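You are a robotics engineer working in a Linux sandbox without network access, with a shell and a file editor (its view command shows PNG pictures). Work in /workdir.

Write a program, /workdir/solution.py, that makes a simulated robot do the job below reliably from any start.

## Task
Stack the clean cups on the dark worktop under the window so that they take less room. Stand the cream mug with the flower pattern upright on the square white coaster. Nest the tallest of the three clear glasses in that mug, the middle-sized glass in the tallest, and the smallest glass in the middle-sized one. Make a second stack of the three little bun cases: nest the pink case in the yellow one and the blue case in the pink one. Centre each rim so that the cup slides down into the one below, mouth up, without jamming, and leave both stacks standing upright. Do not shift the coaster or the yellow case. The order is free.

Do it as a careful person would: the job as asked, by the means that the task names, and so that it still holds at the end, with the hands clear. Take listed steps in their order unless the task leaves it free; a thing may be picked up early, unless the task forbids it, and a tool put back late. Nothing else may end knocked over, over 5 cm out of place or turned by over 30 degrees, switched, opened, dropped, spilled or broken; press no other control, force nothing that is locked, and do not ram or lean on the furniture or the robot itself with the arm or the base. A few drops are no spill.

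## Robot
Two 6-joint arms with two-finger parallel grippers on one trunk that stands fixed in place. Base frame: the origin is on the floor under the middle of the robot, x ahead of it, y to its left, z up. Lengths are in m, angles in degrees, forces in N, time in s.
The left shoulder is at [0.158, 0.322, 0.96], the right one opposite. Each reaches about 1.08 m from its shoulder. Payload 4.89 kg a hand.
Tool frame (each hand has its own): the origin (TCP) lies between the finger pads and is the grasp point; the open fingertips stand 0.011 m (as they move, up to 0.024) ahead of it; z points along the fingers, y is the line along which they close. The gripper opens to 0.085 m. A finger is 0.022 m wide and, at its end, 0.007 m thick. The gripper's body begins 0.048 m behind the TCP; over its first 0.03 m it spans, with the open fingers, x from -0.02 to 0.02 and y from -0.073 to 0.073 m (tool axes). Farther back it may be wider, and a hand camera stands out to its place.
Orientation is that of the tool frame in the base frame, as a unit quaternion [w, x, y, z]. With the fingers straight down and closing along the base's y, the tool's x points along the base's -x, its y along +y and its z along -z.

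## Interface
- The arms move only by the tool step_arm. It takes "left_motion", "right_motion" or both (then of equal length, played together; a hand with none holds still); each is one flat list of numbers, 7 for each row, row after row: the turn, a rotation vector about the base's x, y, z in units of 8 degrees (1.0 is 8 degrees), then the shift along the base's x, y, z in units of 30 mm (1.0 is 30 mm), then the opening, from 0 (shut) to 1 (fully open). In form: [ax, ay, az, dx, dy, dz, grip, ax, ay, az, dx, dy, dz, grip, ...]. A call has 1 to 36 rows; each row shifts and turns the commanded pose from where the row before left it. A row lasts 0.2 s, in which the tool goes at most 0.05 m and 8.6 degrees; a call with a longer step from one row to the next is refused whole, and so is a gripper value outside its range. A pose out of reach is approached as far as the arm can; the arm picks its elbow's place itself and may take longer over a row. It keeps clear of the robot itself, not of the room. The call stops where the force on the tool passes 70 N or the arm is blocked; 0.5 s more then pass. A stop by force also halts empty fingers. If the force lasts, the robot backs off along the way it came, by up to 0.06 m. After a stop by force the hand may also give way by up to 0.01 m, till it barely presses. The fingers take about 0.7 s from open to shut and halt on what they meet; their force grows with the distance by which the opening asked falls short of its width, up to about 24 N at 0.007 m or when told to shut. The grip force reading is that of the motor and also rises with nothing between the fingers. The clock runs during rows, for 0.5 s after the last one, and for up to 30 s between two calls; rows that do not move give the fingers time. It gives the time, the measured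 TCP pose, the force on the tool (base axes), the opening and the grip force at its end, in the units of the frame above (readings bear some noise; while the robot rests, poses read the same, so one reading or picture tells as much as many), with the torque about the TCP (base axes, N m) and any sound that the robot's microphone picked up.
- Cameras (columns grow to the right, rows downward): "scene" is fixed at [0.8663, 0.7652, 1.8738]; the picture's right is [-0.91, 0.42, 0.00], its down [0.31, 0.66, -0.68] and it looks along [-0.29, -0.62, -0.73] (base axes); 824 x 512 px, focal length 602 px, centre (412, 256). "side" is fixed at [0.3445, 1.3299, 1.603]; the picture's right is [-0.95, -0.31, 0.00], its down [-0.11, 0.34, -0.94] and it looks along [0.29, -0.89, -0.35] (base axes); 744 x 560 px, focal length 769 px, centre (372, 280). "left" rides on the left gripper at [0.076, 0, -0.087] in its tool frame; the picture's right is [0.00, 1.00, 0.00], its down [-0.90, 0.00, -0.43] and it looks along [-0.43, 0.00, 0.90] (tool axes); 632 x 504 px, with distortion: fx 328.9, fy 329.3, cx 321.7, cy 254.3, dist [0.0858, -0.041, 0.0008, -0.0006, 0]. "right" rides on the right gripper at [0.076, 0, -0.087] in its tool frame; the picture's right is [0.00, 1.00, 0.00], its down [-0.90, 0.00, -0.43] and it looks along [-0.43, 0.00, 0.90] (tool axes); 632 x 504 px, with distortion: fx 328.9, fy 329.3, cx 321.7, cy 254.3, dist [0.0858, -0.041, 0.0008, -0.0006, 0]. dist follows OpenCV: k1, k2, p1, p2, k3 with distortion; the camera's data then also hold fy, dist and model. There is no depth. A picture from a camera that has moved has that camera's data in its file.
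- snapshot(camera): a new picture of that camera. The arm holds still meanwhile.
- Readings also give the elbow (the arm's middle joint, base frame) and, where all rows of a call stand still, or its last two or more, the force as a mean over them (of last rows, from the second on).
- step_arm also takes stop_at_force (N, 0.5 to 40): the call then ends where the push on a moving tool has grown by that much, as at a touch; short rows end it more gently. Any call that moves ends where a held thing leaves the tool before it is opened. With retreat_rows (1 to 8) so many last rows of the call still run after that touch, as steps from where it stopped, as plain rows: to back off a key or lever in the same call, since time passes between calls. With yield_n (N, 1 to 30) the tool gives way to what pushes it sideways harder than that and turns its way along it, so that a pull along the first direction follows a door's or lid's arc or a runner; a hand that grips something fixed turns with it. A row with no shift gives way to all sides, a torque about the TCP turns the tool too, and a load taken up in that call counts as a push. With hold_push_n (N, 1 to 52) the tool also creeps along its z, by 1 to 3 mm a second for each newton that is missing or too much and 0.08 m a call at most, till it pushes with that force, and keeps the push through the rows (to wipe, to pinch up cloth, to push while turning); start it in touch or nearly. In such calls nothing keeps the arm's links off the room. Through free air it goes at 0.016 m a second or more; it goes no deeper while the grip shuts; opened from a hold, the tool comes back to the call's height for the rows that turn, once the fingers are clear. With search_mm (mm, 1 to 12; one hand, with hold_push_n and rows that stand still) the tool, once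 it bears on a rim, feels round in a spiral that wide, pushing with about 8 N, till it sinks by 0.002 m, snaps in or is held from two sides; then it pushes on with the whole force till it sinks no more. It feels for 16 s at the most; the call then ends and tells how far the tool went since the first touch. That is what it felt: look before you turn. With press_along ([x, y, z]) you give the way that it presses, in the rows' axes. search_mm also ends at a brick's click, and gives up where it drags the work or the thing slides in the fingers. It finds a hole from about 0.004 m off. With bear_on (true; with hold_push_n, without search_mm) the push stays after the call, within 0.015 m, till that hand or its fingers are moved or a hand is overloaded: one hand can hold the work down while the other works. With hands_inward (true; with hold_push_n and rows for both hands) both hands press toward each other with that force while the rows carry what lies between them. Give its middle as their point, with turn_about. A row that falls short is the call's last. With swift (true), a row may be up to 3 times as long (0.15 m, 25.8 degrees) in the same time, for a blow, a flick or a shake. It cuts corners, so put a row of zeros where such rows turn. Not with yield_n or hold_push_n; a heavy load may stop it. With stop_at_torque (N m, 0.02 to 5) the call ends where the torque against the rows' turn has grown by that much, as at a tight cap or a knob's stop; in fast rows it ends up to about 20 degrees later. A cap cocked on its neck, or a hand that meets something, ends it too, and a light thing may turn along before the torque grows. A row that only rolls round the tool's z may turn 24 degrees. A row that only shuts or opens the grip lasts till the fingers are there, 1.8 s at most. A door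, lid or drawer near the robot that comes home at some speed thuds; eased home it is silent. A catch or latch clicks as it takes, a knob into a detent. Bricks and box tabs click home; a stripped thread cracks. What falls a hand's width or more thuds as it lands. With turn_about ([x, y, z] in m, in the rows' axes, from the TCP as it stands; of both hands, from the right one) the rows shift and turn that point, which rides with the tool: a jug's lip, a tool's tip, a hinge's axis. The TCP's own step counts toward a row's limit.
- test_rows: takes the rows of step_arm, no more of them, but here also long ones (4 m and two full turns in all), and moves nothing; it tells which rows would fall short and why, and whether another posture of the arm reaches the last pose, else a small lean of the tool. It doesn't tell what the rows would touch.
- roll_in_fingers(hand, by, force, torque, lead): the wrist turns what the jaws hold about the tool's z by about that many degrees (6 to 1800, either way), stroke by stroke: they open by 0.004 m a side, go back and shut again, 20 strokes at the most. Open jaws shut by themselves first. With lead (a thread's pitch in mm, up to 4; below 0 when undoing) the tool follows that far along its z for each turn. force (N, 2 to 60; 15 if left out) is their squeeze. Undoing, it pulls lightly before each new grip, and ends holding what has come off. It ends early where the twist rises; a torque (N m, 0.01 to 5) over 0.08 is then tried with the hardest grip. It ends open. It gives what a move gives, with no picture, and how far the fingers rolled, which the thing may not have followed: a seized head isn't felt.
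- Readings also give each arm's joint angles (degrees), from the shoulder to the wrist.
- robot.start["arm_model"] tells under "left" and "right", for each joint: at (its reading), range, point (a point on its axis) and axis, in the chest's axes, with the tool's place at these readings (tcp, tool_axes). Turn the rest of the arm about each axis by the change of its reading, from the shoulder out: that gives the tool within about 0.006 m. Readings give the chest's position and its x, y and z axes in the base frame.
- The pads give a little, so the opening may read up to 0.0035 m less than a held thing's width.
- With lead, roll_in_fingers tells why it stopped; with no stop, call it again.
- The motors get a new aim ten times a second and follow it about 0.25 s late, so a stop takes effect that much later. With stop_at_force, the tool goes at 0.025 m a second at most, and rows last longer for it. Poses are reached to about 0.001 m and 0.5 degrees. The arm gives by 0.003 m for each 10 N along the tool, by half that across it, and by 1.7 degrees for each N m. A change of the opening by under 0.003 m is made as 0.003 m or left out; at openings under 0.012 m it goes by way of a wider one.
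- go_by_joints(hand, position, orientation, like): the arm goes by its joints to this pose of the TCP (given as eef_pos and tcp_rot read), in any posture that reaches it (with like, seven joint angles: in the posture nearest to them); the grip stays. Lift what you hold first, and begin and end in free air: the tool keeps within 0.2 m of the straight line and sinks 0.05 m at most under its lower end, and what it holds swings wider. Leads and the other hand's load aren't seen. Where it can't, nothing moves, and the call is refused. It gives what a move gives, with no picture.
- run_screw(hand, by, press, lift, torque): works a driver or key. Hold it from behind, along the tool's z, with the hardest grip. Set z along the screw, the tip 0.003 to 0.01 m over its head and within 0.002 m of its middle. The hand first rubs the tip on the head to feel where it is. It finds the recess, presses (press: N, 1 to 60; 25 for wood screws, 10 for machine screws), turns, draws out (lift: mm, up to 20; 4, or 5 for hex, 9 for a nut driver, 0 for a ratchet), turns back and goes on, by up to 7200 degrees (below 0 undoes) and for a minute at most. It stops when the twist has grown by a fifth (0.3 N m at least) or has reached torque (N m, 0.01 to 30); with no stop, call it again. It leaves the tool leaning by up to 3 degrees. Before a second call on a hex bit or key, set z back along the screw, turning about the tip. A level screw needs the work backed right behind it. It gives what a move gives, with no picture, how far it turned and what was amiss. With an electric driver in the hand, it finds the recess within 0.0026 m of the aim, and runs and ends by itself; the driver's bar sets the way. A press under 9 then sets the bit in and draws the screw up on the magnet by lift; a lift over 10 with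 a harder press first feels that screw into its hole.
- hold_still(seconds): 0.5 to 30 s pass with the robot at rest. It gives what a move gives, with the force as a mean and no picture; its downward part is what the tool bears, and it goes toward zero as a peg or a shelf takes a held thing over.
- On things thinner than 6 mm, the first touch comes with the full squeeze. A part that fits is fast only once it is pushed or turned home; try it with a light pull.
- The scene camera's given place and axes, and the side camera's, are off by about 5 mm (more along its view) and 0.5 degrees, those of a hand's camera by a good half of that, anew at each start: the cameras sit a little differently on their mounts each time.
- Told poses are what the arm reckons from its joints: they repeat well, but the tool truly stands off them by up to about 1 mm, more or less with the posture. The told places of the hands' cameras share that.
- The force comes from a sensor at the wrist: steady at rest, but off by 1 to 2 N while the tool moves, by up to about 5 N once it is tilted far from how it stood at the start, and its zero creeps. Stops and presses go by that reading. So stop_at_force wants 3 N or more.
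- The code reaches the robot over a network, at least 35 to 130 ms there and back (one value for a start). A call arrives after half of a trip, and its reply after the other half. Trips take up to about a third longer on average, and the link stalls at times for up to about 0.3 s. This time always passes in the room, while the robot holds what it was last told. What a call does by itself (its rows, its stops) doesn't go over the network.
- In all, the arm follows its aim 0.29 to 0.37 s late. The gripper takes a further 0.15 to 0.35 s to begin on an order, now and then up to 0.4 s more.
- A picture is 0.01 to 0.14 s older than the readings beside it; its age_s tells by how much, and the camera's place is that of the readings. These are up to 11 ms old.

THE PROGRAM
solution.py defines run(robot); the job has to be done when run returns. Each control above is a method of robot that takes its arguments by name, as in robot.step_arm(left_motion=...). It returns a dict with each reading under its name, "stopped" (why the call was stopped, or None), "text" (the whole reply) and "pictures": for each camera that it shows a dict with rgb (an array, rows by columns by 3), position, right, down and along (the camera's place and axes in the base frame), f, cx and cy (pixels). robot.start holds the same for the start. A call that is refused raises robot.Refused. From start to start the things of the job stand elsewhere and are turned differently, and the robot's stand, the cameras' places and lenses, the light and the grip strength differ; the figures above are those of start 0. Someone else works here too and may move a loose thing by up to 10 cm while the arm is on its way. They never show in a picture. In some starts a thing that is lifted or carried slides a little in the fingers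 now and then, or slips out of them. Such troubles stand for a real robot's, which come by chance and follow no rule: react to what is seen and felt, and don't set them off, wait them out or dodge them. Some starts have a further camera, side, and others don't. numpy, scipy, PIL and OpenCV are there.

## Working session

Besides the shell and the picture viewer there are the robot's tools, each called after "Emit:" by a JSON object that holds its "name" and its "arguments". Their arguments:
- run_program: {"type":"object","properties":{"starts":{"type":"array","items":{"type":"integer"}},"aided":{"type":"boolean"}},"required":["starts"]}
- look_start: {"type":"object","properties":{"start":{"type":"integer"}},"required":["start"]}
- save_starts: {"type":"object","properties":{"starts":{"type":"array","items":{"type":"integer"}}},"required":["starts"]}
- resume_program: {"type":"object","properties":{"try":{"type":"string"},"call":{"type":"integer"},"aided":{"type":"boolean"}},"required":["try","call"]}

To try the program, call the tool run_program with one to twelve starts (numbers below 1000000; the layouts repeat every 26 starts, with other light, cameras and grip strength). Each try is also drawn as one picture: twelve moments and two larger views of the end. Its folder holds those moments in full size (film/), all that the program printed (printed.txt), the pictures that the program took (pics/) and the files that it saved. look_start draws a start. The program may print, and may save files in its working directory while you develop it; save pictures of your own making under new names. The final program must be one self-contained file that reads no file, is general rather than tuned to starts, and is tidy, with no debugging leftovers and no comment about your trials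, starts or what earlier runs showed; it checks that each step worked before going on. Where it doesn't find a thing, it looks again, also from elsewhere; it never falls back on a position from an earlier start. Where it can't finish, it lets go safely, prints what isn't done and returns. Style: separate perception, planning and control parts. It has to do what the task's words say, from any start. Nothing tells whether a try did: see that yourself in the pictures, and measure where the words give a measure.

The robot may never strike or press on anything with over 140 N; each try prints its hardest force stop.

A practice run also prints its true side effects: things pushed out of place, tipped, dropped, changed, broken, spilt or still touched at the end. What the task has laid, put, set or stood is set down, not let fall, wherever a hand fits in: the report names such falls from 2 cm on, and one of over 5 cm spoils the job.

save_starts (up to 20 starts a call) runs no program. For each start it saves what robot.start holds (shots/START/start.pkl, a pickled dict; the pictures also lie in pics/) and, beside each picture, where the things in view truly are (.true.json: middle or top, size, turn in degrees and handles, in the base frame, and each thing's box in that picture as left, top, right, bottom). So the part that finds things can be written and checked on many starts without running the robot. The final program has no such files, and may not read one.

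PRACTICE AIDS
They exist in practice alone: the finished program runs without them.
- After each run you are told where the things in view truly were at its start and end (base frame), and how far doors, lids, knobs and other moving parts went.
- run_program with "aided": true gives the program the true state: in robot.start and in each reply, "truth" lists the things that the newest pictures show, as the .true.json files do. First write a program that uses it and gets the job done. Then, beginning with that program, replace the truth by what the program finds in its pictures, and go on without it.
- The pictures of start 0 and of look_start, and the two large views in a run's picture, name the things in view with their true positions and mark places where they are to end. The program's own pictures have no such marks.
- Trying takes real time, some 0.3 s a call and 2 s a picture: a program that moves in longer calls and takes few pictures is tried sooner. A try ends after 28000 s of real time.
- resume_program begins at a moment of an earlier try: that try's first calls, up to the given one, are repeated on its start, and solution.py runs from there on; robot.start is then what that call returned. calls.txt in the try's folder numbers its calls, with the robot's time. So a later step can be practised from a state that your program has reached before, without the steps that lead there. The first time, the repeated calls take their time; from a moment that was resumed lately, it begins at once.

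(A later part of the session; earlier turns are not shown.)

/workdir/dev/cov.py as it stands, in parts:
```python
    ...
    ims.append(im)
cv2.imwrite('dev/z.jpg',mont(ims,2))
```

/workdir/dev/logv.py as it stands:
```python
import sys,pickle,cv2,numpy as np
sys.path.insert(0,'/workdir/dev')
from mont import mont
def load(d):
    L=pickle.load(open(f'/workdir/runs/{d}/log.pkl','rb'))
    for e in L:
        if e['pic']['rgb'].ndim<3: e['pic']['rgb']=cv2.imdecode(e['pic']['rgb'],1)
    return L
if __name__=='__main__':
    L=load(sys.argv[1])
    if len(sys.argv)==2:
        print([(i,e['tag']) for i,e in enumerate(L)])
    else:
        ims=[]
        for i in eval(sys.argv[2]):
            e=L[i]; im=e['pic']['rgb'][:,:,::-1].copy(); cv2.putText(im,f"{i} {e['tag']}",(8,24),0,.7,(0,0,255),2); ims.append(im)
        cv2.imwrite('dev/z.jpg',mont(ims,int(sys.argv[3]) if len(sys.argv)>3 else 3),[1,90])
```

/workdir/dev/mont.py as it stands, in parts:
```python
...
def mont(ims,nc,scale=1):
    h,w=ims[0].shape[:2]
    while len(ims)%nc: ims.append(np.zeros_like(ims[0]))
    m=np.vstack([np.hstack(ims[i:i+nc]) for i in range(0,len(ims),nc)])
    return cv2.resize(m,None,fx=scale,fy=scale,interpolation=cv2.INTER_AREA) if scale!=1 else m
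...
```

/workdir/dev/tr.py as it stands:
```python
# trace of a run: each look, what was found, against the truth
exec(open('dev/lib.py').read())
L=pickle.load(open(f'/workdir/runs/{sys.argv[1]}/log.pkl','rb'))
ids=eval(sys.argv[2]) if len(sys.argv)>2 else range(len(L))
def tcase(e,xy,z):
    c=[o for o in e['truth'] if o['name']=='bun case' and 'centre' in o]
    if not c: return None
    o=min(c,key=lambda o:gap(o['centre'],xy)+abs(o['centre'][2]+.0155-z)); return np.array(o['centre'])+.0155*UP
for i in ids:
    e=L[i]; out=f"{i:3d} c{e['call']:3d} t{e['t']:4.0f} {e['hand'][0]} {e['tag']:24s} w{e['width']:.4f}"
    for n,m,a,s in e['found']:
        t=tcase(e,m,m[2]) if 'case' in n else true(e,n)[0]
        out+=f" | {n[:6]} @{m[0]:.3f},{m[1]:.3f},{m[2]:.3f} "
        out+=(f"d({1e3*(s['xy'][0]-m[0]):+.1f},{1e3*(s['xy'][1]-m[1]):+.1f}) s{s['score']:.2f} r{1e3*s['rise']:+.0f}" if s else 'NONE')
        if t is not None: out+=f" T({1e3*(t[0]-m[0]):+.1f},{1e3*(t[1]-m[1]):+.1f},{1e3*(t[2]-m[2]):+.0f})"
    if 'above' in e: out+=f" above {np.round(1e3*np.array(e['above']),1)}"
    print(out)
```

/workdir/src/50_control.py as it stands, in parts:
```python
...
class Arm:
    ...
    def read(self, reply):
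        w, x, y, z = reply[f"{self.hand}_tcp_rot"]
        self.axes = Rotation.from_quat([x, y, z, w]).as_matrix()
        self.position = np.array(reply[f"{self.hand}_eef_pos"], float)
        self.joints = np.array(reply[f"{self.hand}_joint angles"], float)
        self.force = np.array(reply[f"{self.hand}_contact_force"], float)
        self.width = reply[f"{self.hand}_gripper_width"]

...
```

Emit:
{"name": "run_program", "arguments": {"starts": [4,5,6,8,12,13,14,17,18,19,22,23], "aided": true}}

```text
start 4: the program ran to its end; ended at 238 s after 150 calls; force stops 0; side effects: none; picture: runs/008_start4/film.png
truly, at the start (base frame, m): flowered mug middle [1.006, 0.166, 0.959], turned 80.0 degrees; coaster middle [0.819, 0.076, 0.912], turned -135.0 degrees; tumbler middle [0.864, 0.217, 0.96], turned -154.0 degrees; sill mug top [1.003, 0.148, 0.916], turned 80.0 degrees; juice glass middle [0.875, -0.09, 0.95], turned -113.0 degrees; tumbler top [0.864, 0.217, 0.919], turned -154.0 degrees; sherry glass middle [0.76, -0.249, 0.945], turned 24.0 degrees; juice glass top [0.875, -0.09, 0.919], turned -113.0 degrees; bun case middle [0.944, -0.245, 0.926], turned 120.0 degrees; bun case top [0.84, -0.347, 0.914], turned 158.0 degrees; bun case middle [1.027, -0.36, 0.926], turned -120.0 degrees; bun case top [0.944, -0.245, 0.914], turned 120.0 degrees
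truly, at the end (base frame, m): flowered mug middle [0.815, 0.092, 0.964], turned 103.0 degrees; coaster middle [0.819, 0.076, 0.912], turned -135.0 degrees; tumbler middle [0.82, 0.074, 0.971], turned -140.0 degrees; sill mug top [0.819, 0.074, 0.921], turned 103.0 degrees; juice glass middle [0.821, 0.073, 0.97], turned -82.0 degrees; tumbler top [0.82, 0.074, 0.93], turned -140.0 degrees; sherry glass middle [0.821, 0.073, 0.975], turned 73.0 degrees; juice glass top [0.821, 0.073, 0.939], turned -82.0 degrees; bun case middle [0.839, -0.347, 0.938], turned 116.0 degrees; bun case top [0.839, -0.347, 0.914], turned 158.0 degrees; bun case middle [0.839, -0.347, 0.95], turned -116.0 degrees; bun case top [0.839, -0.347, 0.927], turned 116.0 degrees; microwave start button middle [0.824, -0.482, 1.341], slid to -0.0 (shut 0.0, open 0.002); microwave stop button middle [0.868, -0.482, 1.341], slid to -0.0 (shut 0.0, open 0.002); bun case middle [0.839, -0.347, 0.926], turned 158.0 degrees; microwave time dial middle [0.846, -0.473, 1.437], turned to 0.0 degrees (shut 0.0, open 330.0)
truly, parts that move: washing machine soap drawer slides from 0 (shut) to 200 (open) mm: 0 at the start, 0 to 0 on the way, 0 at the end; washing machine program dial turns from 0 (shut) to 315 (open) degrees: -0 at the start, -0 to -0 on the way, -0 at the end; microwave start button slides from 0 (shut) to 2 (open) mm: -0 at the start, -0 to -0 on the way, -0 at the end; microwave stop button slides from 0 (shut) to 2 (open) mm: -0 at the start, -0 to -0 on the way, -0 at the end; microwave time dial turns from 0 (shut) to 330 (open) degrees: 0 at the start, 0 to 0 on the way, 0 at the end; toaster lever slides from 0 (shut) to 74 (open) mm: -0 at the start, -0 to -0 on the way, -0 at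 the end
  jam 0.0496

start 5: the program ran to its end; ended at 382 s after 198 calls; force stops 0; side effects: none; picture: runs/008_start5/film.png
truly, at the start (base frame, m): flowered mug middle [0.924, 0.22, 0.959], turned 160.0 degrees; coaster middle [0.891, -0.093, 0.912], turned 132.0 degrees; tumbler middle [0.737, 0.132, 0.96], turned 137.0 degrees; sill mug top [0.941, 0.214, 0.916], turned 160.0 degrees; juice glass middle [0.73, 0.014, 0.95], turned 157.0 degrees; tumbler top [0.737, 0.132, 0.919], turned 137.0 degrees; sherry glass middle [0.766, -0.146, 0.945], turned 165.0 degrees; juice glass top [0.73, 0.014, 0.919], turned 157.0 degrees; bun case middle [0.966, -0.307, 0.926], turned 165.0 degrees; bun case top [0.737, -0.364, 0.914], turned 47.0 degrees; bun case middle [0.855, -0.273, 0.926], turned 103.0 degrees; bun case top [0.966, -0.307, 0.914], turned 165.0 degrees; microwave start button middle [0.774, -0.482, 1.341], slid to -0.0 (shut 0.0, open 0.002); microwave stop button middle [0.818, -0.482, 1.341], slid to -0.0 (shut 0.0, open 0.002); microwave time dial middle [0.796, -0.473, 1.437], turned to 0.0 degrees (shut 0.0, open 330.0); bun case middle [0.737, -0.364, 0.926], turned 47.0 degrees
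truly, at the end (base frame, m): flowered mug middle [0.878, -0.081, 0.964], turned 137.0 degrees; coaster middle [0.891, -0.093, 0.912], turned 132.0 degrees; tumbler middle [0.893, -0.093, 0.971], turned 128.0 degrees; sill mug top [0.891, -0.094, 0.921], turned 137.0 degrees; juice glass middle [0.892, -0.095, 0.97], turned 158.0 degrees; tumbler top [0.893, -0.093, 0.93], turned 128.0 degrees; sherry glass middle [0.892, -0.095, 0.975], turned 158.0 degrees; juice glass top [0.892, -0.095, 0.939], turned 158.0 degrees; bun case middle [0.735, -0.364, 0.939], turned 160.0 degrees; bun case top [0.735, -0.364, 0.914], turned 48.0 degrees; bun case middle [0.735, -0.364, 0.954], turned 92.0 degrees; bun case top [0.735, -0.364, 0.928], turned 160.0 degrees; microwave start button middle [0.774, -0.482, 1.341], slid to -0.0 (shut 0.0, open 0.002); bun case middle [0.735, -0.364, 0.926], turned 48.0 degrees; microwave stop button middle [0.818, -0.482, 1.341], slid to -0.0 (shut 0.0, open 0.002); microwave time dial middle [0.796, -0.473, 1.437], turned to 0.0 degrees (shut 0.0, open 330.0)
truly, parts that move: microwave start button slides from 0 (shut) to 2 (open) mm: -0 at the start, -0 to -0 on the way, -0 at the end; microwave stop button slides from 0 (shut) to 2 (open) mm: -0 at the start, -0 to -0 on the way, -0 at the end; microwave time dial turns from 0 (shut) to 330 (open) degrees: 0 at the start, 0 to 0 on the way, 0 at the end; washing machine soap drawer slides from 0 (shut) to 200 (open) mm: 0 at the start, 0 to 0 on the way, 0 at the end; washing machine program dial turns from 0 (shut) to 315 (open) degrees: -0 at the start, -0 to -0 on the way, -0 at the end
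  weak 6 ['mug 0.34']
  jam 0.0488
  [83/29] transfer:tall glass Trying again: the mug is not where it was.
  weak 6 ['mug 0.33']

start 6: the program ran to its end; ended at 234 s after 145 calls; force stops 0; side effects: none; picture: runs/008_start6/film.png
truly, at the start (base frame, m): flowered mug middle [1.037, 0.325, 0.959], turned -105.0 degrees; coaster middle [0.973, -0.069, 0.912], turned 172.0 degrees; tumbler middle [0.78, 0.181, 0.96], turned 36.0 degrees; sill mug top [1.042, 0.343, 0.916], turned -105.0 degrees; juice glass middle [0.82, 0.08, 0.95], turned 50.0 degrees; tumbler top [0.78, 0.181, 0.919], turned 36.0 degrees; sherry glass middle [0.894, -0.16, 0.945], turned 91.0 degrees; juice glass top [0.82, 0.08, 0.919], turned 50.0 degrees; bun case middle [0.982, -0.211, 0.926], turned -155.0 degrees; bun case top [0.914, -0.375, 0.914], turned -75.0 degrees; bun case middle [1.056, -0.333, 0.926], turned 98.0 degrees; bun case top [0.982, -0.211, 0.914], turned -155.0 degrees
truly, at the end (base frame, m): flowered mug middle [0.97, -0.087, 0.964], turned -94.0 degrees; coaster middle [0.973, -0.069, 0.912], turned 172.0 degrees; tumbler middle [0.972, -0.068, 0.971], turned 54.0 degrees; sill mug top [0.971, -0.068, 0.921], turned -94.0 degrees; juice glass middle [0.973, -0.067, 0.97], turned 82.0 degrees; tumbler top [0.972, -0.068, 0.93], turned 54.0 degrees; sherry glass middle [0.973, -0.067, 0.975], turned 133.0 degrees; juice glass top [0.973, -0.067, 0.939], turned 82.0 degrees; bun case middle [0.912, -0.376, 0.938], turned -159.0 degrees; bun case top [0.912, -0.376, 0.914], turned -73.0 degrees; bun case middle [0.911, -0.376, 0.952], turned 96.0 degrees; bun case top [0.912, -0.376, 0.927], turned -159.0 degrees; microwave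 start button middle [0.824, -0.482, 1.341], slid to -0.0 (shut 0.0, open 0.002); microwave stop button middle [0.868, -0.482, 1.341], slid to -0.0 (shut 0.0, open 0.002); microwave time dial middle [0.846, -0.473, 1.437], turned to 0.0 degrees (shut 0.0, open 330.0)
truly, parts that move: washing machine soap drawer slides from 0 (shut) to 200 (open) mm: 0 at the start, 0 to 0 on the way, 0 at the end; washing machine program dial turns from 0 (shut) to 315 (open) degrees: -0 at the start, -0 to -0 on the way, -0 at the end; microwave start button slides from 0 (shut) to 2 (open) mm: -0 at the start, -0 to -0 on the way, -0 at the end; microwave stop button slides from 0 (shut) to 2 (open) mm: -0 at the start, -0 to -0 on the way, -0 at the end; microwave time dial turns from 0 (shut) to 330 (open) degrees: 0 at the start, 0 to 0 on the way, 0 at the end; toaster cancel button slides from 0 (shut) to 2 (open) mm: -0 at the start, -0 to -0 on the way, -0 at the end
  slide carry:mug [ 0. -0. -5.]

start 8: the program ran to its end; ended at 236 s after 143 calls; force stops 0; side effects: none; picture: runs/008_start8/film.png
truly, at the start (base frame, m): flowered mug middle [0.92, 0.382, 0.959], turned 27.0 degrees; coaster middle [0.932, 0.121, 0.912], turned 102.0 degrees; tumbler middle [0.731, 0.107, 0.96], turned -56.0 degrees; sill mug top [0.903, 0.374, 0.916], turned 27.0 degrees; juice glass middle [0.785, -0.206, 0.95], turned -176.0 degrees; tumbler top [0.731, 0.107, 0.919], turned -56.0 degrees; sherry glass middle [0.847, -0.112, 0.945], turned -96.0 degrees; juice glass top [0.785, -0.206, 0.919], turned -176.0 degrees; bun case middle [0.873, -0.228, 0.926], turned 90.0 degrees; bun case top [0.902, -0.324, 0.914], turned 81.0 degrees; bun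 case middle [0.92, -0.14, 0.926], turned -180.0 degrees; bun case top [0.873, -0.228, 0.914], turned 90.0 degrees
truly, at the end (base frame, m): flowered mug middle [0.949, 0.125, 0.964], turned 10.0 degrees; coaster middle [0.932, 0.121, 0.912], turned 102.0 degrees; tumbler middle [0.931, 0.121, 0.971], turned -50.0 degrees; sill mug top [0.931, 0.122, 0.921], turned 10.0 degrees; juice glass middle [0.929, 0.12, 0.97], turned -154.0 degrees; tumbler top [0.931, 0.121, 0.93], turned -50.0 degrees; sherry glass middle [0.929, 0.12, 0.975], turned -76.0 degrees; juice glass top [0.929, 0.12, 0.939], turned -154.0 degrees; bun case middle [0.901, -0.325, 0.938], turned 82.0 degrees; bun case top [0.901, -0.325, 0.914], turned 80.0 degrees; bun case middle [0.902, -0.325, 0.951], turned 168.0 degrees; bun case top [0.901, -0.326, 0.927], turned 82.0 degrees; microwave start button middle [0.774, -0.482, 1.341], slid to -0.0 (shut 0.0, open 0.002); microwave stop button middle [0.818, -0.482, 1.341], slid to -0.0 (shut 0.0, open 0.002); microwave time dial middle [0.796, -0.473, 1.437], turned to 0.0 degrees (shut 0.0, open 330.0)
truly, parts that move: washing machine soap drawer slides from 0 (shut) to 200 (open) mm: 0 at the start, 0 to 0 on the way, 0 at the end; washing machine program dial turns from 0 (shut) to 315 (open) degrees: -0 at the start, -0 to -0 on the way, -0 at the end; microwave start button slides from 0 (shut) to 2 (open) mm: -0 at the start, -0 to -0 on the way, -0 at the end; microwave stop button slides from 0 (shut) to 2 (open) mm: -0 at the start, -0 to -0 on the way, -0 at the end; microwave time dial turns from 0 (shut) to 330 (open) degrees: 0 at the start, 0 to 0 on the way, 0 at the end

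start 12: the program ran to its end; ended at 314 s after 171 calls; force stops 0; side effects: none; picture: runs/008_start12/film.png
truly, at the start (base frame, m): flowered mug middle [0.874, 0.321, 0.959], turned 14.0 degrees; coaster middle [0.97, 0.01, 0.912], turned 180.0 degrees; tumbler middle [0.776, -0.007, 0.96], turned -74.0 degrees; sill mug top [0.856, 0.317, 0.916], turned 14.0 degrees; juice glass middle [0.865, -0.038, 0.95], turned 101.0 degrees; tumbler top [0.776, -0.007, 0.919], turned -74.0 degrees; sherry glass middle [0.79, -0.184, 0.945], turned -149.0 degrees; juice glass top [0.865, -0.038, 0.919], turned 101.0 degrees; bun case middle [0.973, -0.24, 0.926], turned -154.0 degrees; bun case top [0.858, -0.34, 0.914], turned 89.0 degrees; bun case middle [0.97, -0.14, 0.926], turned 180.0 degrees; bun case top [0.973, -0.24, 0.914], turned -154.0 degrees
truly, at the end (base frame, m): flowered mug middle [0.989, 0.01, 0.964], turned -3.0 degrees; coaster middle [0.97, 0.01, 0.912], turned 180.0 degrees; tumbler middle [0.97, 0.01, 0.971], turned -67.0 degrees; sill mug top [0.971, 0.011, 0.921], turned -3.0 degrees; juice glass middle [0.969, 0.008, 0.97], turned 104.0 degrees; tumbler top [0.97, 0.01, 0.93], turned -67.0 degrees; sherry glass middle [0.969, 0.008, 0.975], turned -153.0 degrees; juice glass top [0.969, 0.008, 0.939], turned 104.0 degrees; bun case middle [0.858, -0.341, 0.939], turned -157.0 degrees; bun case top [0.858, -0.341, 0.914], turned 89.0 degrees; bun case middle [0.858, -0.341, 0.952], turned 167.0 degrees; bun case top [0.858, -0.341, 0.928], turned -157.0 degrees; microwave start button middle [0.824, -0.482, 1.341], slid to -0.0 (shut 0.0, open 0.002); microwave stop button middle [0.868, -0.482, 1.341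], slid to -0.0 (shut 0.0, open 0.002); bun case middle [0.858, -0.341, 0.926], turned 89.0 degrees
truly, parts that move: washing machine soap drawer slides from 0 (shut) to 200 (open) mm: 0 at the start, 0 to 0 on the way, 0 at the end; washing machine program dial turns from 0 (shut) to 315 (open) degrees: -0 at the start, -0 to -0 on the way, -0 at the end; microwave start button slides from 0 (shut) to 2 (open) mm: -0 at the start, -0 to -0 on the way, -0 at the end; microwave stop button slides from 0 (shut) to 2 (open) mm: -0 at the start, -0 to -0 on the way, -0 at the end; washing machine start button slides from 0 (shut) to 2 (open) mm: -0 at the start, -0 to -0 on the way, -0 at the end; washing machine power button slides from 0 (shut) to 2 (open) mm: -0 at the start, -0 to -0 on the way, -0 at the end
  weak 6 ['mug 0.34']
  jam 0.0489
  jam 0.0499

start 13: the program ran to its end; ended at 225 s after 145 calls; force stops 0; side effects: none; picture: runs/008_start13/film.png
truly, at the start (base frame, m): flowered mug middle [0.921, 0.247, 0.959], turned -154.0 degrees; coaster middle [0.983, 0.081, 0.912], turned -30.0 degrees; tumbler middle [0.771, 0.182, 0.96], turned 18.0 degrees; juice glass middle [0.784, -0.016, 0.95], turned 71.0 degrees; tumbler top [0.771, 0.182, 0.919], turned 18.0 degrees; sherry glass middle [0.767, -0.256, 0.945], turned 73.0 degrees; juice glass top [0.784, -0.016, 0.919], turned 71.0 degrees; bun case middle [0.935, -0.27, 0.926], turned 10.0 degrees; bun case top [0.794, -0.367, 0.914], turned 42.0 degrees; bun case middle [0.906, -0.171, 0.926], turned 36.0 degrees; bun case top [0.935, -0.27, 0.914], turned 10.0 degrees; microwave start button middle [0.774, -0.482, 1.341], slid to -0.0 (shut 0.0, open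 0.002)
truly, at the end (base frame, m): flowered mug middle [0.966, 0.075, 0.964], turned -164.0 degrees; coaster middle [0.983, 0.081, 0.912], turned -30.0 degrees; tumbler middle [0.985, 0.079, 0.971], turned 18.0 degrees; sill mug top [0.983, 0.08, 0.921], turned -164.0 degrees; juice glass middle [0.985, 0.078, 0.97], turned 80.0 degrees; tumbler top [0.985, 0.079, 0.93], turned 18.0 degrees; sherry glass middle [0.985, 0.078, 0.975], turned 106.0 degrees; juice glass top [0.985, 0.078, 0.939], turned 80.0 degrees; bun case middle [0.793, -0.368, 0.938], turned 6.0 degrees; bun case top [0.793, -0.368, 0.914], turned 43.0 degrees; bun case middle [0.793, -0.368, 0.952], turned 25.0 degrees; bun case top [0.793, -0.368, 0.926], turned 6.0 degrees; microwave start button middle [0.774, -0.482, 1.341], slid to -0.0 (shut 0.0, open 0.002); microwave stop button middle [0.818, -0.482, 1.341], slid to -0.0 (shut 0.0, open 0.002); microwave time dial middle [0.796, -0.473, 1.437], turned to 0.0 degrees (shut 0.0, open 330.0); bun case middle [0.793, -0.368, 0.926], turned 43.0 degrees
truly, parts that move: microwave start button slides from 0 (shut) to 2 (open) mm: -0 at the start, -0 to -0 on the way, -0 at the end; washing machine soap drawer slides from 0 (shut) to 200 (open) mm: 0 at the start, 0 to 0 on the way, 0 at the end; washing machine program dial turns from 0 (shut) to 315 (open) degrees: -0 at the start, -0 to -0 on the way, -0 at the end; microwave stop button slides from 0 (shut) to 2 (open) mm: -0 at the start, -0 to -0 on the way, -0 at the end; microwave time dial turns from 0 (shut) to 330 (open) degrees: 0 at the start, 0 to 0 on the way, 0 at the end; washing machine start button slides from 0 (shut) to 2 (open) mm: -0 at the start, -0 to -0 on the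 way, -0 at the end

start 14: the program ran to its end; ended at 612 s after 291 calls; force stops 0; side effects: juice glass tipped; sherry glass tipped; picture: runs/008_start14/film.png
truly, at the start (base frame, m): flowered mug middle [0.842, 0.296, 0.959], turned -107.0 degrees; coaster middle [0.736, 0.017, 0.912], turned -162.0 degrees; tumbler middle [0.773, 0.151, 0.96], turned 81.0 degrees; sill mug top [0.848, 0.314, 0.916], turned -107.0 degrees; juice glass middle [0.667, -0.088, 0.95], turned -76.0 degrees; tumbler top [0.773, 0.151, 0.919], turned 81.0 degrees; sherry glass middle [0.791, -0.198, 0.945], turned -8.0 degrees; juice glass top [0.667, -0.088, 0.919], turned -76.0 degrees; bun case middle [0.857, -0.29, 0.926], turned 23.0 degrees; bun case top [0.721, -0.333, 0.914], turned 164.0 degrees; bun case middle [0.886, -0.173, 0.926], turned 166.0 degrees; bun case top [0.857, -0.29, 0.914], turned 23.0 degrees
truly, at the end (base frame, m): flowered mug middle [0.741, -0.001, 0.964], turned -79.0 degrees; coaster middle [0.737, 0.017, 0.912], turned -162.0 degrees; tumbler middle [0.739, 0.018, 0.971], turned 122.0 degrees; sill mug top [0.737, 0.017, 0.921], turned -79.0 degrees; juice glass middle [0.641, -0.045, 0.935], turned -66.0 degrees; tumbler top [0.739, 0.018, 0.93], turned 122.0 degrees; sherry glass middle [0.635, -0.047, 0.935], turned -60.0 degrees; juice glass top [0.669, -0.031, 0.933], turned -66.0 degrees; bun case middle [0.72, -0.334, 0.938], turned 20.0 degrees; bun case top [0.72, -0.334, 0.914], turned 163.0 degrees; bun case middle [0.72, -0.335, 0.951], turned 158.0 degrees; bun case top [0.72, -0.334, 0.926], turned 20.0 degrees; microwave start button middle [0.724, -0.532, 1.341], slid to -0.0 (shut 0.0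, open 0.002); bun case middle [0.72, -0.334, 0.926], turned 163.0 degrees; microwave stop button middle [0.768, -0.532, 1.341], slid to -0.0 (shut 0.0, open 0.002); microwave time dial middle [0.746, -0.523, 1.437], turned to 0.0 degrees (shut 0.0, open 330.0)
truly, parts that move: washing machine soap drawer slides from 0 (shut) to 200 (open) mm: 0 at the start, 0 to 0 on the way, 0 at the end; microwave start button slides from 0 (shut) to 2 (open) mm: -0 at the start, -0 to -0 on the way, -0 at the end; microwave stop button slides from 0 (shut) to 2 (open) mm: -0 at the start, -0 to -0 on the way, -0 at the end; microwave time dial turns from 0 (shut) to 330 (open) degrees: 0 at the start, 0 to 0 on the way, 0 at the end; washing machine program dial turns from 0 (shut) to 315 (open) degrees: -0 at the start, -0 to -0 on the way, -0 at the end
  weak 6 ['mug 0.31']
  [69] TILT carry:middle glass juice glass [0.687, -0.028, 0.953] 11
  [69] TILT carry:middle glass sherry glass [0.686, -0.029, 0.958] 11
  [69/26] carry:middle glass Trying again: stopped in row 9 (right hand): the held thing left the tool.
  weak 6 ['mug 0.29', 'middle glass 0.31']
  weak 12 ['mug 0.36']
  [118] above deliver:middle glass 66.2
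  [118/46] deliver:middle glass Trying again: the middle glass did not come to rest where it should.
  weak 6 ['mug 0.29', 'middle glass 0.33']
  weak 12 ['mug 0.36']
  [168/65] carry:middle glass Trying again: stopped in row 7 (right hand): the held thing left the tool.
  weak 6 ['mug 0.31', 'middle glass none']
  weak 12 ['middle glass none']
  [284] TILT carry:mug juice glass [0.641, -0.045, 0.935] 87
  [284] TILT carry:mug sherry glass [0.635, -0.047, 0.935] 87
Not done: the middle glass is not in the tall glass.

start 17: the program ran to its end; ended at 318 s after 177 calls; force stops 0; side effects: none; picture: runs/008_start17/film.png
truly, at the start (base frame, m): flowered mug middle [0.979, 0.142, 0.959], turned 119.0 degrees; coaster middle [0.901, 0.001, 0.912], turned 11.0 degrees; tumbler middle [0.813, 0.214, 0.96], turned -170.0 degrees; sill mug top [0.988, 0.126, 0.916], turned 119.0 degrees; juice glass middle [0.713, -0.075, 0.95], turned -140.0 degrees; tumbler top [0.813, 0.214, 0.919], turned -170.0 degrees; sherry glass middle [0.81, -0.207, 0.945], turned -151.0 degrees; juice glass top [0.713, -0.075, 0.919], turned -140.0 degrees; bun case middle [0.92, -0.253, 0.926], turned 89.0 degrees; bun case top [0.833, -0.361, 0.914], turned -45.0 degrees; bun case middle [0.937, -0.125, 0.926], turned -4.0 degrees; bun case top [0.92, -0.253, 0.914], turned 89.0 degrees
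truly, at the end (base frame, m): flowered mug middle [0.891, 0.018, 0.964], turned 119.0 degrees; coaster middle [0.901, 0.001, 0.912], turned 11.0 degrees; tumbler middle [0.901, 0.002, 0.971], turned -175.0 degrees; sill mug top [0.9, 0.002, 0.921], turned 119.0 degrees; juice glass middle [0.902, 0.0, 0.97], turned -124.0 degrees; tumbler top [0.901, 0.002, 0.93], turned -175.0 degrees; sherry glass middle [0.902, 0.0, 0.975], turned -124.0 degrees; juice glass top [0.902, 0.0, 0.939], turned -124.0 degrees; bun case middle [0.832, -0.362, 0.938], turned 81.0 degrees; bun case top [0.832, -0.362, 0.914], turned -44.0 degrees; bun case middle [0.832, -0.362, 0.95], turned -15.0 degrees; bun case top [0.832, -0.362, 0.926], turned 81.0 degrees; microwave start button middle [0.774, -0.482, 1.341], slid to -0.0 (shut 0.0, open 0.002); microwave stop button middle [0.818, -0.482, 1.341], slid to -0.0 (shut 0.0, open 0.002); microwave time dial middle [0.796, -0.473, 1.437], turned to 0.0 degrees (shut 0.0, open 330.0); bun case middle [0.832, -0.362, 0.926], turned -44.0 degrees
truly, parts that move: washing machine soap drawer slides from 0 (shut) to 200 (open) mm: 0 at the start, 0 to 0 on the way, 0 at the end; washing machine program dial turns from 0 (shut) to 315 (open) degrees: -0 at the start, -0 to -0 on the way, -0 at the end; microwave start button slides from 0 (shut) to 2 (open) mm: -0 at the start, -0 to -0 on the way, -0 at the end; microwave stop button slides from 0 (shut) to 2 (open) mm: -0 at the start, -0 to -0 on the way, -0 at the end; microwave time dial turns from 0 (shut) to 330 (open) degrees: 0 at the start, 0 to 0 on the way, 0 at the end; toaster cancel button slides from 0 (shut) to 2 (open) mm: -0 at the start, -0 to -0 on the way, -0 at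 the end
  [60/23] transfer:middle glass Trying again: the middle glass is not to be seen where it was put.
  weak 6 ['middle glass none']
  weak 12 ['middle glass none']
  [153] above deliver:blue case -3.7
Not done: the middle glass is not in the tall glass.

start 18: the program ran to its end; ended at 423 s after 223 calls; force stops 0; side effects: none; picture: runs/008_start18/film.png
truly, at the start (base frame, m): flowered mug middle [1.041, 0.108, 0.959], turned 7.0 degrees; coaster middle [0.893, -0.012, 0.912], turned -68.0 degrees; tumbler middle [0.734, 0.064, 0.96], turned -43.0 degrees; sill mug top [1.022, 0.106, 0.916], turned 7.0 degrees; juice glass middle [0.741, -0.045, 0.95], turned 100.0 degrees; tumbler top [0.734, 0.064, 0.919], turned -43.0 degrees; sherry glass middle [0.865, -0.215, 0.945], turned -82.0 degrees; juice glass top [0.741, -0.045, 0.919], turned 100.0 degrees; bun case middle [0.921, -0.343, 0.926], turned -161.0 degrees; bun case top [0.787, -0.364, 0.914], turned 5.0 degrees; bun case middle [0.92, -0.14, 0.926], turned 180.0 degrees; bun case top [0.921, -0.343, 0.914], turned -161.0 degrees; microwave start button middle [0.774, -0.482, 1.341], slid to -0.0 (shut 0.0, open 0.002); microwave stop button middle [0.818, -0.482, 1.341], slid to -0.0 (shut 0.0, open 0.002); bun case middle [0.787, -0.364, 0.926], turned 5.0 degrees
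truly, at the end (base frame, m): flowered mug middle [0.911, -0.012, 0.964], turned -3.0 degrees; coaster middle [0.893, -0.012, 0.912], turned -68.0 degrees; tumbler middle [0.892, -0.011, 0.971], turned -45.0 degrees; sill mug top [0.892, -0.011, 0.921], turned -3.0 degrees; juice glass middle [0.891, -0.012, 0.97], turned 102.0 degrees; tumbler top [0.892, -0.011, 0.93], turned -45.0 degrees; sherry glass middle [0.891, -0.012, 0.984], turned -65.0 degrees; juice glass top [0.891, -0.012, 0.939], turned 102.0 degrees; bun case middle [0.786, -0.365, 0.938], turned -163.0 degrees; bun case top [0.786, -0.365, 0.914], turned 8.0 degrees; bun case middle [0.786, -0.365, 0.95], turned 162.0 degrees; bun case top [0.786, -0.365, 0.926], turned -163.0 degrees; microwave start button middle [0.774, -0.482, 1.341], slid to -0.0 (shut 0.0, open 0.002); microwave stop button middle [0.818, -0.482, 1.341], slid to -0.0 (shut 0.0, open 0.002); bun case middle [0.786, -0.365, 0.926], turned 8.0 degrees
truly, parts that move: microwave start button slides from 0 (shut) to 2 (open) mm: -0 at the start, -0 to -0 on the way, -0 at the end; microwave stop button slides from 0 (shut) to 2 (open) mm: -0 at the start, -0 to -0 on the way, -0 at the end; washing machine soap drawer slides from 0 (shut) to 200 (open) mm: 0 at the start, 0 to 0 on the way, 0 at the end; washing machine start button slides from 0 (shut) to 2 (open) mm: -0 at the start, -0 to -0 on the way, -0 at the end; washing machine program dial turns from 0 (shut) to 315 (open) degrees: -0 at the start, -0 to -0 on the way, -0 at the end; washing machine power button slides from 0 (shut) to 2 (open) mm: -0 at the start, -0 to -0 on the way, -0 at the end
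  [17/7] reach_for:small glass Trying again: the small glass is not where it was.
  jam 0.0488
  [56/21] free_jam:small glass Trying again: stopped in row 2 (right hand): the held thing left the tool.
  [105/41] transfer:middle glass Trying again: the middle glass is not to be seen where it was put.
  weak 6 ['middle glass none']
  weak 12 ['middle glass none']
  [199] above deliver:blue case -4.0
Not done: the middle glass is not in the tall glass.

start 19: the program ran to its end; ended at 263 s after 155 calls; force stops 0; side effects: none; picture: runs/008_start19/film.png
truly, at the start (base frame, m): flowered mug middle [0.966, 0.156, 0.959], turned -3.0 degrees; coaster middle [0.87, 0.01, 0.912], turned 180.0 degrees; tumbler middle [0.751, 0.187, 0.96], turned -97.0 degrees; sill mug top [0.947, 0.157, 0.916], turned -3.0 degrees; juice glass middle [0.861, 0.127, 0.95], turned -98.0 degrees; tumbler top [0.751, 0.187, 0.919], turned -97.0 degrees; sherry glass middle [0.738, 0.021, 0.945], turned 24.0 degrees; juice glass top [0.861, 0.127, 0.919], turned -98.0 degrees; bun case middle [0.817, -0.228, 0.926], turned -166.0 degrees; bun case top [0.78, -0.354, 0.914], turned -61.0 degrees; bun case middle [0.788, -0.095, 0.926], turned 111.0 degrees; bun case top [0.817, -0.228, 0.914], turned -166.0 degrees; microwave start button middle [0.724, -0.482, 1.341], slid to -0.0 (shut 0.0, open 0.002)
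truly, at the end (base frame, m): flowered mug middle [0.888, 0.007, 0.964], turned -10.0 degrees; coaster middle [0.87, 0.01, 0.912], turned 180.0 degrees; tumbler middle [0.869, 0.011, 0.971], turned -107.0 degrees; sill mug top [0.869, 0.01, 0.921], turned -10.0 degrees; juice glass middle [0.867, 0.012, 0.97], turned -101.0 degrees; tumbler top [0.869, 0.011, 0.93], turned -107.0 degrees; sherry glass middle [0.867, 0.012, 0.975], turned 28.0 degrees; juice glass top [0.867, 0.012, 0.939], turned -101.0 degrees; bun case middle [0.777, -0.355, 0.939], turned -179.0 degrees; bun case top [0.778, -0.355, 0.914], turned -62.0 degrees; bun case middle [0.778, -0.355, 0.952], turned 88.0 degrees; bun case top [0.777, -0.355, 0.928], turned -179.0 degrees; microwave start button middle [0.724, -0.482, 1.341], slid to -0.0 (shut 0.0, open 0.002); microwave stop button middle [0.768, -0.482, 1.341], slid to -0.0 (shut 0.0, open 0.002); microwave time dial middle [0.746, -0.473, 1.437], turned to 0.0 degrees (shut 0.0, open 330.0); bun case middle [0.778, -0.355, 0.926], turned -62.0 degrees
truly, parts that move: microwave start button slides from 0 (shut) to 2 (open) mm: -0 at the start, -0 to -0 on the way, -0 at the end; washing machine soap drawer slides from 0 (shut) to 200 (open) mm: 0 at the start, 0 to 0 on the way, 0 at the end; microwave stop button slides from 0 (shut) to 2 (open) mm: -0 at the start, -0 to -0 on the way, -0 at the end; microwave time dial turns from 0 (shut) to 330 (open) degrees: 0 at the start, 0 to 0 on the way, 0 at the end; washing machine program dial turns from 0 (shut) to 315 (open) degrees: -0 at the start, -0 to -0 on the way, -0 at the end; washing machine start button slides from 0 (shut) to 2 (open) mm: -0 at the start, -0 to -0 on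 the way, -0 at the end; washing machine power button slides from 0 (shut) to 2 (open) mm: -0 at the start, -0 to -0 on the way, -0 at the end
  [38/14] transfer:middle glass Trying again: the mug is not where it was.

start 22: the program ran to its end; ended at 225 s after 143 calls; force stops 0; side effects: none; picture: runs/008_start22/film.png
truly, at the start (base frame, m): flowered mug middle [1.048, 0.241, 0.959], turned 9.0 degrees; coaster middle [0.824, 0.14, 0.912], turned -76.0 degrees; tumbler middle [0.765, 0.257, 0.96], turned -5.0 degrees; sill mug top [1.03, 0.238, 0.916], turned 9.0 degrees; juice glass middle [0.821, 0.002, 0.95], turned 160.0 degrees; tumbler top [0.765, 0.257, 0.919], turned -5.0 degrees; sherry glass middle [0.721, -0.205, 0.945], turned 62.0 degrees; juice glass top [0.821, 0.002, 0.919], turned 160.0 degrees; bun case middle [0.938, -0.298, 0.926], turned -87.0 degrees; bun case top [0.822, -0.367, 0.914], turned -145.0 degrees; bun case middle [0.736, -0.113, 0.926], turned 113.0 degrees; bun case top [0.938, -0.298, 0.914], turned -87.0 degrees
truly, at the end (base frame, m): flowered mug middle [0.842, 0.14, 0.964], turned 0.0 degrees; coaster middle [0.824, 0.14, 0.912], turned -76.0 degrees; tumbler middle [0.823, 0.141, 0.971], turned -17.0 degrees; sill mug top [0.823, 0.14, 0.921], turned 0.0 degrees; juice glass middle [0.823, 0.139, 0.97], turned 168.0 degrees; tumbler top [0.823, 0.141, 0.93], turned -17.0 degrees; sherry glass middle [0.823, 0.139, 0.975], turned 91.0 degrees; juice glass top [0.823, 0.139, 0.939], turned 168.0 degrees; bun case middle [0.821, -0.368, 0.938], turned -93.0 degrees; bun case top [0.821, -0.368, 0.914], turned -146.0 degrees; bun case middle [0.821, -0.368, 0.951], turned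 92.0 degrees; bun case top [0.821, -0.368, 0.926], turned -93.0 degrees; microwave start button middle [0.774, -0.482, 1.341], slid to -0.0 (shut 0.0, open 0.002); microwave stop button middle [0.818, -0.482, 1.341], slid to -0.0 (shut 0.0, open 0.002); microwave time dial middle [0.796, -0.473, 1.437], turned to 0.0 degrees (shut 0.0, open 330.0); bun case middle [0.821, -0.368, 0.926], turned -146.0 degrees
truly, parts that move: washing machine soap drawer slides from 0 (shut) to 200 (open) mm: 0 at the start, 0 to 0 on the way, 0 at the end; washing machine program dial turns from 0 (shut) to 315 (open) degrees: -0 at the start, -0 to -0 on the way, -0 at the end; microwave start button slides from 0 (shut) to 2 (open) mm: -0 at the start, -0 to -0 on the way, -0 at the end; microwave stop button slides from 0 (shut) to 2 (open) mm: -0 at the start, -0 to -0 on the way, -0 at the end; microwave time dial turns from 0 (shut) to 330 (open) degrees: 0 at the start, 0 to 0 on the way, 0 at the end; washing machine power button slides from 0 (shut) to 2 (open) mm: -0 at the start, -0 to -0 on the way, -0 at the end; toaster cancel button slides from 0 (shut) to 2 (open) mm: -0 at the start, -0 to -0 on the way, -0 at the end
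  [117] above deliver:blue case -3.6

start 23: the program ran to its end; ended at 219 s after 145 calls; force stops 0; side effects: none; picture: runs/008_start23/film.png
truly, at the start (base frame, m): flowered mug middle [0.934, 0.285, 0.959], turned -163.0 degrees; coaster middle [0.801, 0.094, 0.912], turned 173.0 degrees; tumbler middle [0.936, 0.107, 0.96], turned -91.0 degrees; sill mug top [0.952, 0.29, 0.916], turned -163.0 degrees; juice glass middle [0.748, -0.021, 0.95], turned -103.0 degrees; tumbler top [0.936, 0.107, 0.919], turned -91.0 degrees; sherry glass middle [0.753, -0.165, 0.945], turned -32.0 degrees; juice glass top [0.748, -0.021, 0.919], turned -103.0 degrees; bun case middle [0.928, -0.374, 0.926], turned 38.0 degrees; bun case top [0.699, -0.384, 0.914], turned 90.0 degrees; bun case middle [0.844, -0.215, 0.926], turned 21.0 degrees; bun case top [0.928, -0.374, 0.914], turned 38.0 degrees
truly, at the end (base frame, m): flowered mug middle [0.782, 0.095, 0.964], turned -179.0 degrees; coaster middle [0.801, 0.094, 0.912], turned 173.0 degrees; tumbler middle [0.802, 0.095, 0.971], turned -94.0 degrees; sill mug top [0.801, 0.095, 0.921], turned -179.0 degrees; juice glass middle [0.803, 0.094, 0.97], turned -95.0 degrees; tumbler top [0.802, 0.095, 0.93], turned -94.0 degrees; sherry glass middle [0.803, 0.094, 0.975], turned -18.0 degrees; juice glass top [0.803, 0.094, 0.939], turned -95.0 degrees; bun case middle [0.697, -0.384, 0.938], turned 32.0 degrees; bun case top [0.698, -0.384, 0.914], turned 89.0 degrees; bun case middle [0.697, -0.384, 0.952], turned 6.0 degrees; bun case top [0.697, -0.384, 0.927], turned 32.0 degrees; microwave start button middle [0.724, -0.482, 1.341], slid to -0.0 (shut 0.0, open 0.002); microwave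 stop button middle [0.768, -0.482, 1.341], slid to -0.0 (shut 0.0, open 0.002); bun case middle [0.698, -0.384, 0.926], turned 89.0 degrees; microwave time dial middle [0.746, -0.473, 1.437], turned to 0.0 degrees (shut 0.0, open 330.0)
truly, parts that move: washing machine soap drawer slides from 0 (shut) to 200 (open) mm: 0 at the start, 0 to 0 on the way, 0 at the end; microwave start button slides from 0 (shut) to 2 (open) mm: -0 at the start, -0 to -0 on the way, -0 at the end; microwave stop button slides from 0 (shut) to 2 (open) mm: -0 at the start, -0 to -0 on the way, -0 at the end; microwave time dial turns from 0 (shut) to 330 (open) degrees: 0 at the start, 0 to 0 on the way, 0 at the end; washing machine program dial turns from 0 (shut) to 315 (open) degrees: -0 at the start, -0 to -0 on the way, -0 at the end
```

```bash
cd /workdir && python dev/tr.py 008_start17 "[23,36]" | cut -c1-170; python dev/tr.py 008_start18 "[41,54]" | cut -c1-170; python dev/tr.py 008_start14 "list(range(23,29))+list(range(40,48))+list(range(62,67))" | cut -c1-170; python - <<'E'
exec(open('dev/lib.py').read())
ims=[]
for d,i in(('008_start17',23),('008_start14',27),('008_start14',44),('008_start14',46),('008_start14',66),('008_start14',70)):
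    e=load(d)[i]; im=e['pic']['rgb'][:,:,::-1].copy(); cv2.putText(im,f"{d[4:]} {i} {e['tag']}",(8,24),0,.7,(0,0,255),2); ims.append(cv2.resize(im,None,fx=.75,fy=.75,interpolation=cv2.INTER_AREA))
cv2.imwrite('dev/z.jpg',mont(ims,3),[1,90])
E
```

```text
 23 c 60 t 108 l arrived:middle glass     w0.0701 | middle @0.813,0.213,0.999 d(+1.1,-4.3) s0.50 r+4 T(+1.0,-4.1,+0)
 36 c 92 t 192 l arrived:middle glass     w0.0853 | middle @0.814,0.211,0.999 d(+1.0,-2.4) s0.48 r+2 T(+0.5,-2.1,+0)
 41 c105 t 210 r arrived:middle glass     w0.0700 | middle @0.733,0.064,0.999 d(-4.6,+0.3) s0.50 r+0 T(-2.0,-1.5,+0)
 54 c137 t 292 r arrived:middle glass     w0.0852 | middle @0.733,0.064,0.999 d(-4.2,+1.1) s0.50 r+0 T(-1.8,-0.6,+0)
 23 c 62 t 143 r reach_for:middle glass   w0.0699 | middle @0.669,-0.088,0.990 d(-1.3,-0.6) s0.71 r+4 T(-1.7,-0.4,+0)
 24 c 64 t 145 r reach_for:middle glass   w0.0699 | middle @0.667,-0.088,0.990 d(-0.2,-0.2) s0.73 r+3 T(-0.4,+0.2,+0)
 25 c 66 t 147 r lift:middle glass        w0.0548 | middle @0.667,-0.088,0.990 d(+1.6,+0.3) s0.63 r-1 T(-0.3,+0.3,+0)
 26 c 68 t 149 r lift:middle glass        w0.0548 | middle @0.669,-0.088,1.002 d(+0.0,+0.3) s0.82 r+0 T(-1.3,+0.1,+0)
 27 c 70 t 151 r transfer:middle glass    w0.0455
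 28 c 74 t 158 r survey:                  w0.0851
 40 c105 t 245 l transfer:middle glass    w0.0851 | tall g @0.774,0.150,1.010 d(-0.3,-0.2) s0.82 r+2 T(-1.0,+0.9,+0)
 41 c107 t 248 l reach_for:middle glass   w0.0851 | middle @0.681,-0.032,0.990 d(+1.6,+0.2) s0.69 r+2 T(+6.5,+3.7,+3)
 42 c109 t 250 l reach_for:middle glass   w0.0703 | middle @0.682,-0.031,0.990 d(-0.2,+0.1) s0.73 r+1 T(+4.9,+3.5,+3)
 43 c111 t 252 l reach_for:middle glass   w0.0703 | middle @0.682,-0.031,0.990 d(-0.1,+0.2) s0.78 r+1 T(+5.0,+3.3,+3)
 44 c113 t 254 l lift:middle glass        w0.0555 | middle @0.682,-0.031,0.990 d(+0.2,+0.3) s0.72 r+1 T(+5.2,+3.2,+3)
 45 c115 t 256 l lift:middle glass        w0.0555 | middle @0.682,-0.031,1.002 d(+0.4,+0.2) s0.81 r+0 T(+5.8,+3.2,+3)
 46 c117 t 260 l carry:middle glass       w0.0555 | middle @0.773,0.150,1.103 d(+0.7,+0.1) s0.51 r+0 T(+4.9,+4.7,+3) above [66.2]
 47 c119 t 263 l transfer:middle glass    w0.0555 | middle @0.774,0.150,1.083 d(+0.3,-0.2) s0.44 r+0 T(+5.1,+4.1,+4) above [0.2]
 62 c161 t 377 r reach_for:middle glass   w0.0703 | middle @0.684,-0.030,0.990 d(-0.0,-0.5) s0.63 r+0 T(+3.9,+1.3,+3)
 63 c163 t 379 r reach_for:middle glass   w0.0703 | middle @0.684,-0.031,0.990 d(-0.3,+0.4) s0.68 r+1 T(+4.0,+1.8,+3)
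 64 c165 t 382 r lift:middle glass        w0.0544 | middle @0.684,-0.030,0.990 d(+0.6,-0.8) s0.56 r+1 T(+5.2,+1.4,+3)
 65 c167 t 383 r lift:middle glass        w0.0544 | middle @0.685,-0.031,1.001 d(+0.1,+0.1) s0.79 r+0 T(+5.0,+1.5,+4)
 66 c169 t 386 r transfer:middle glass    w0.0481
```

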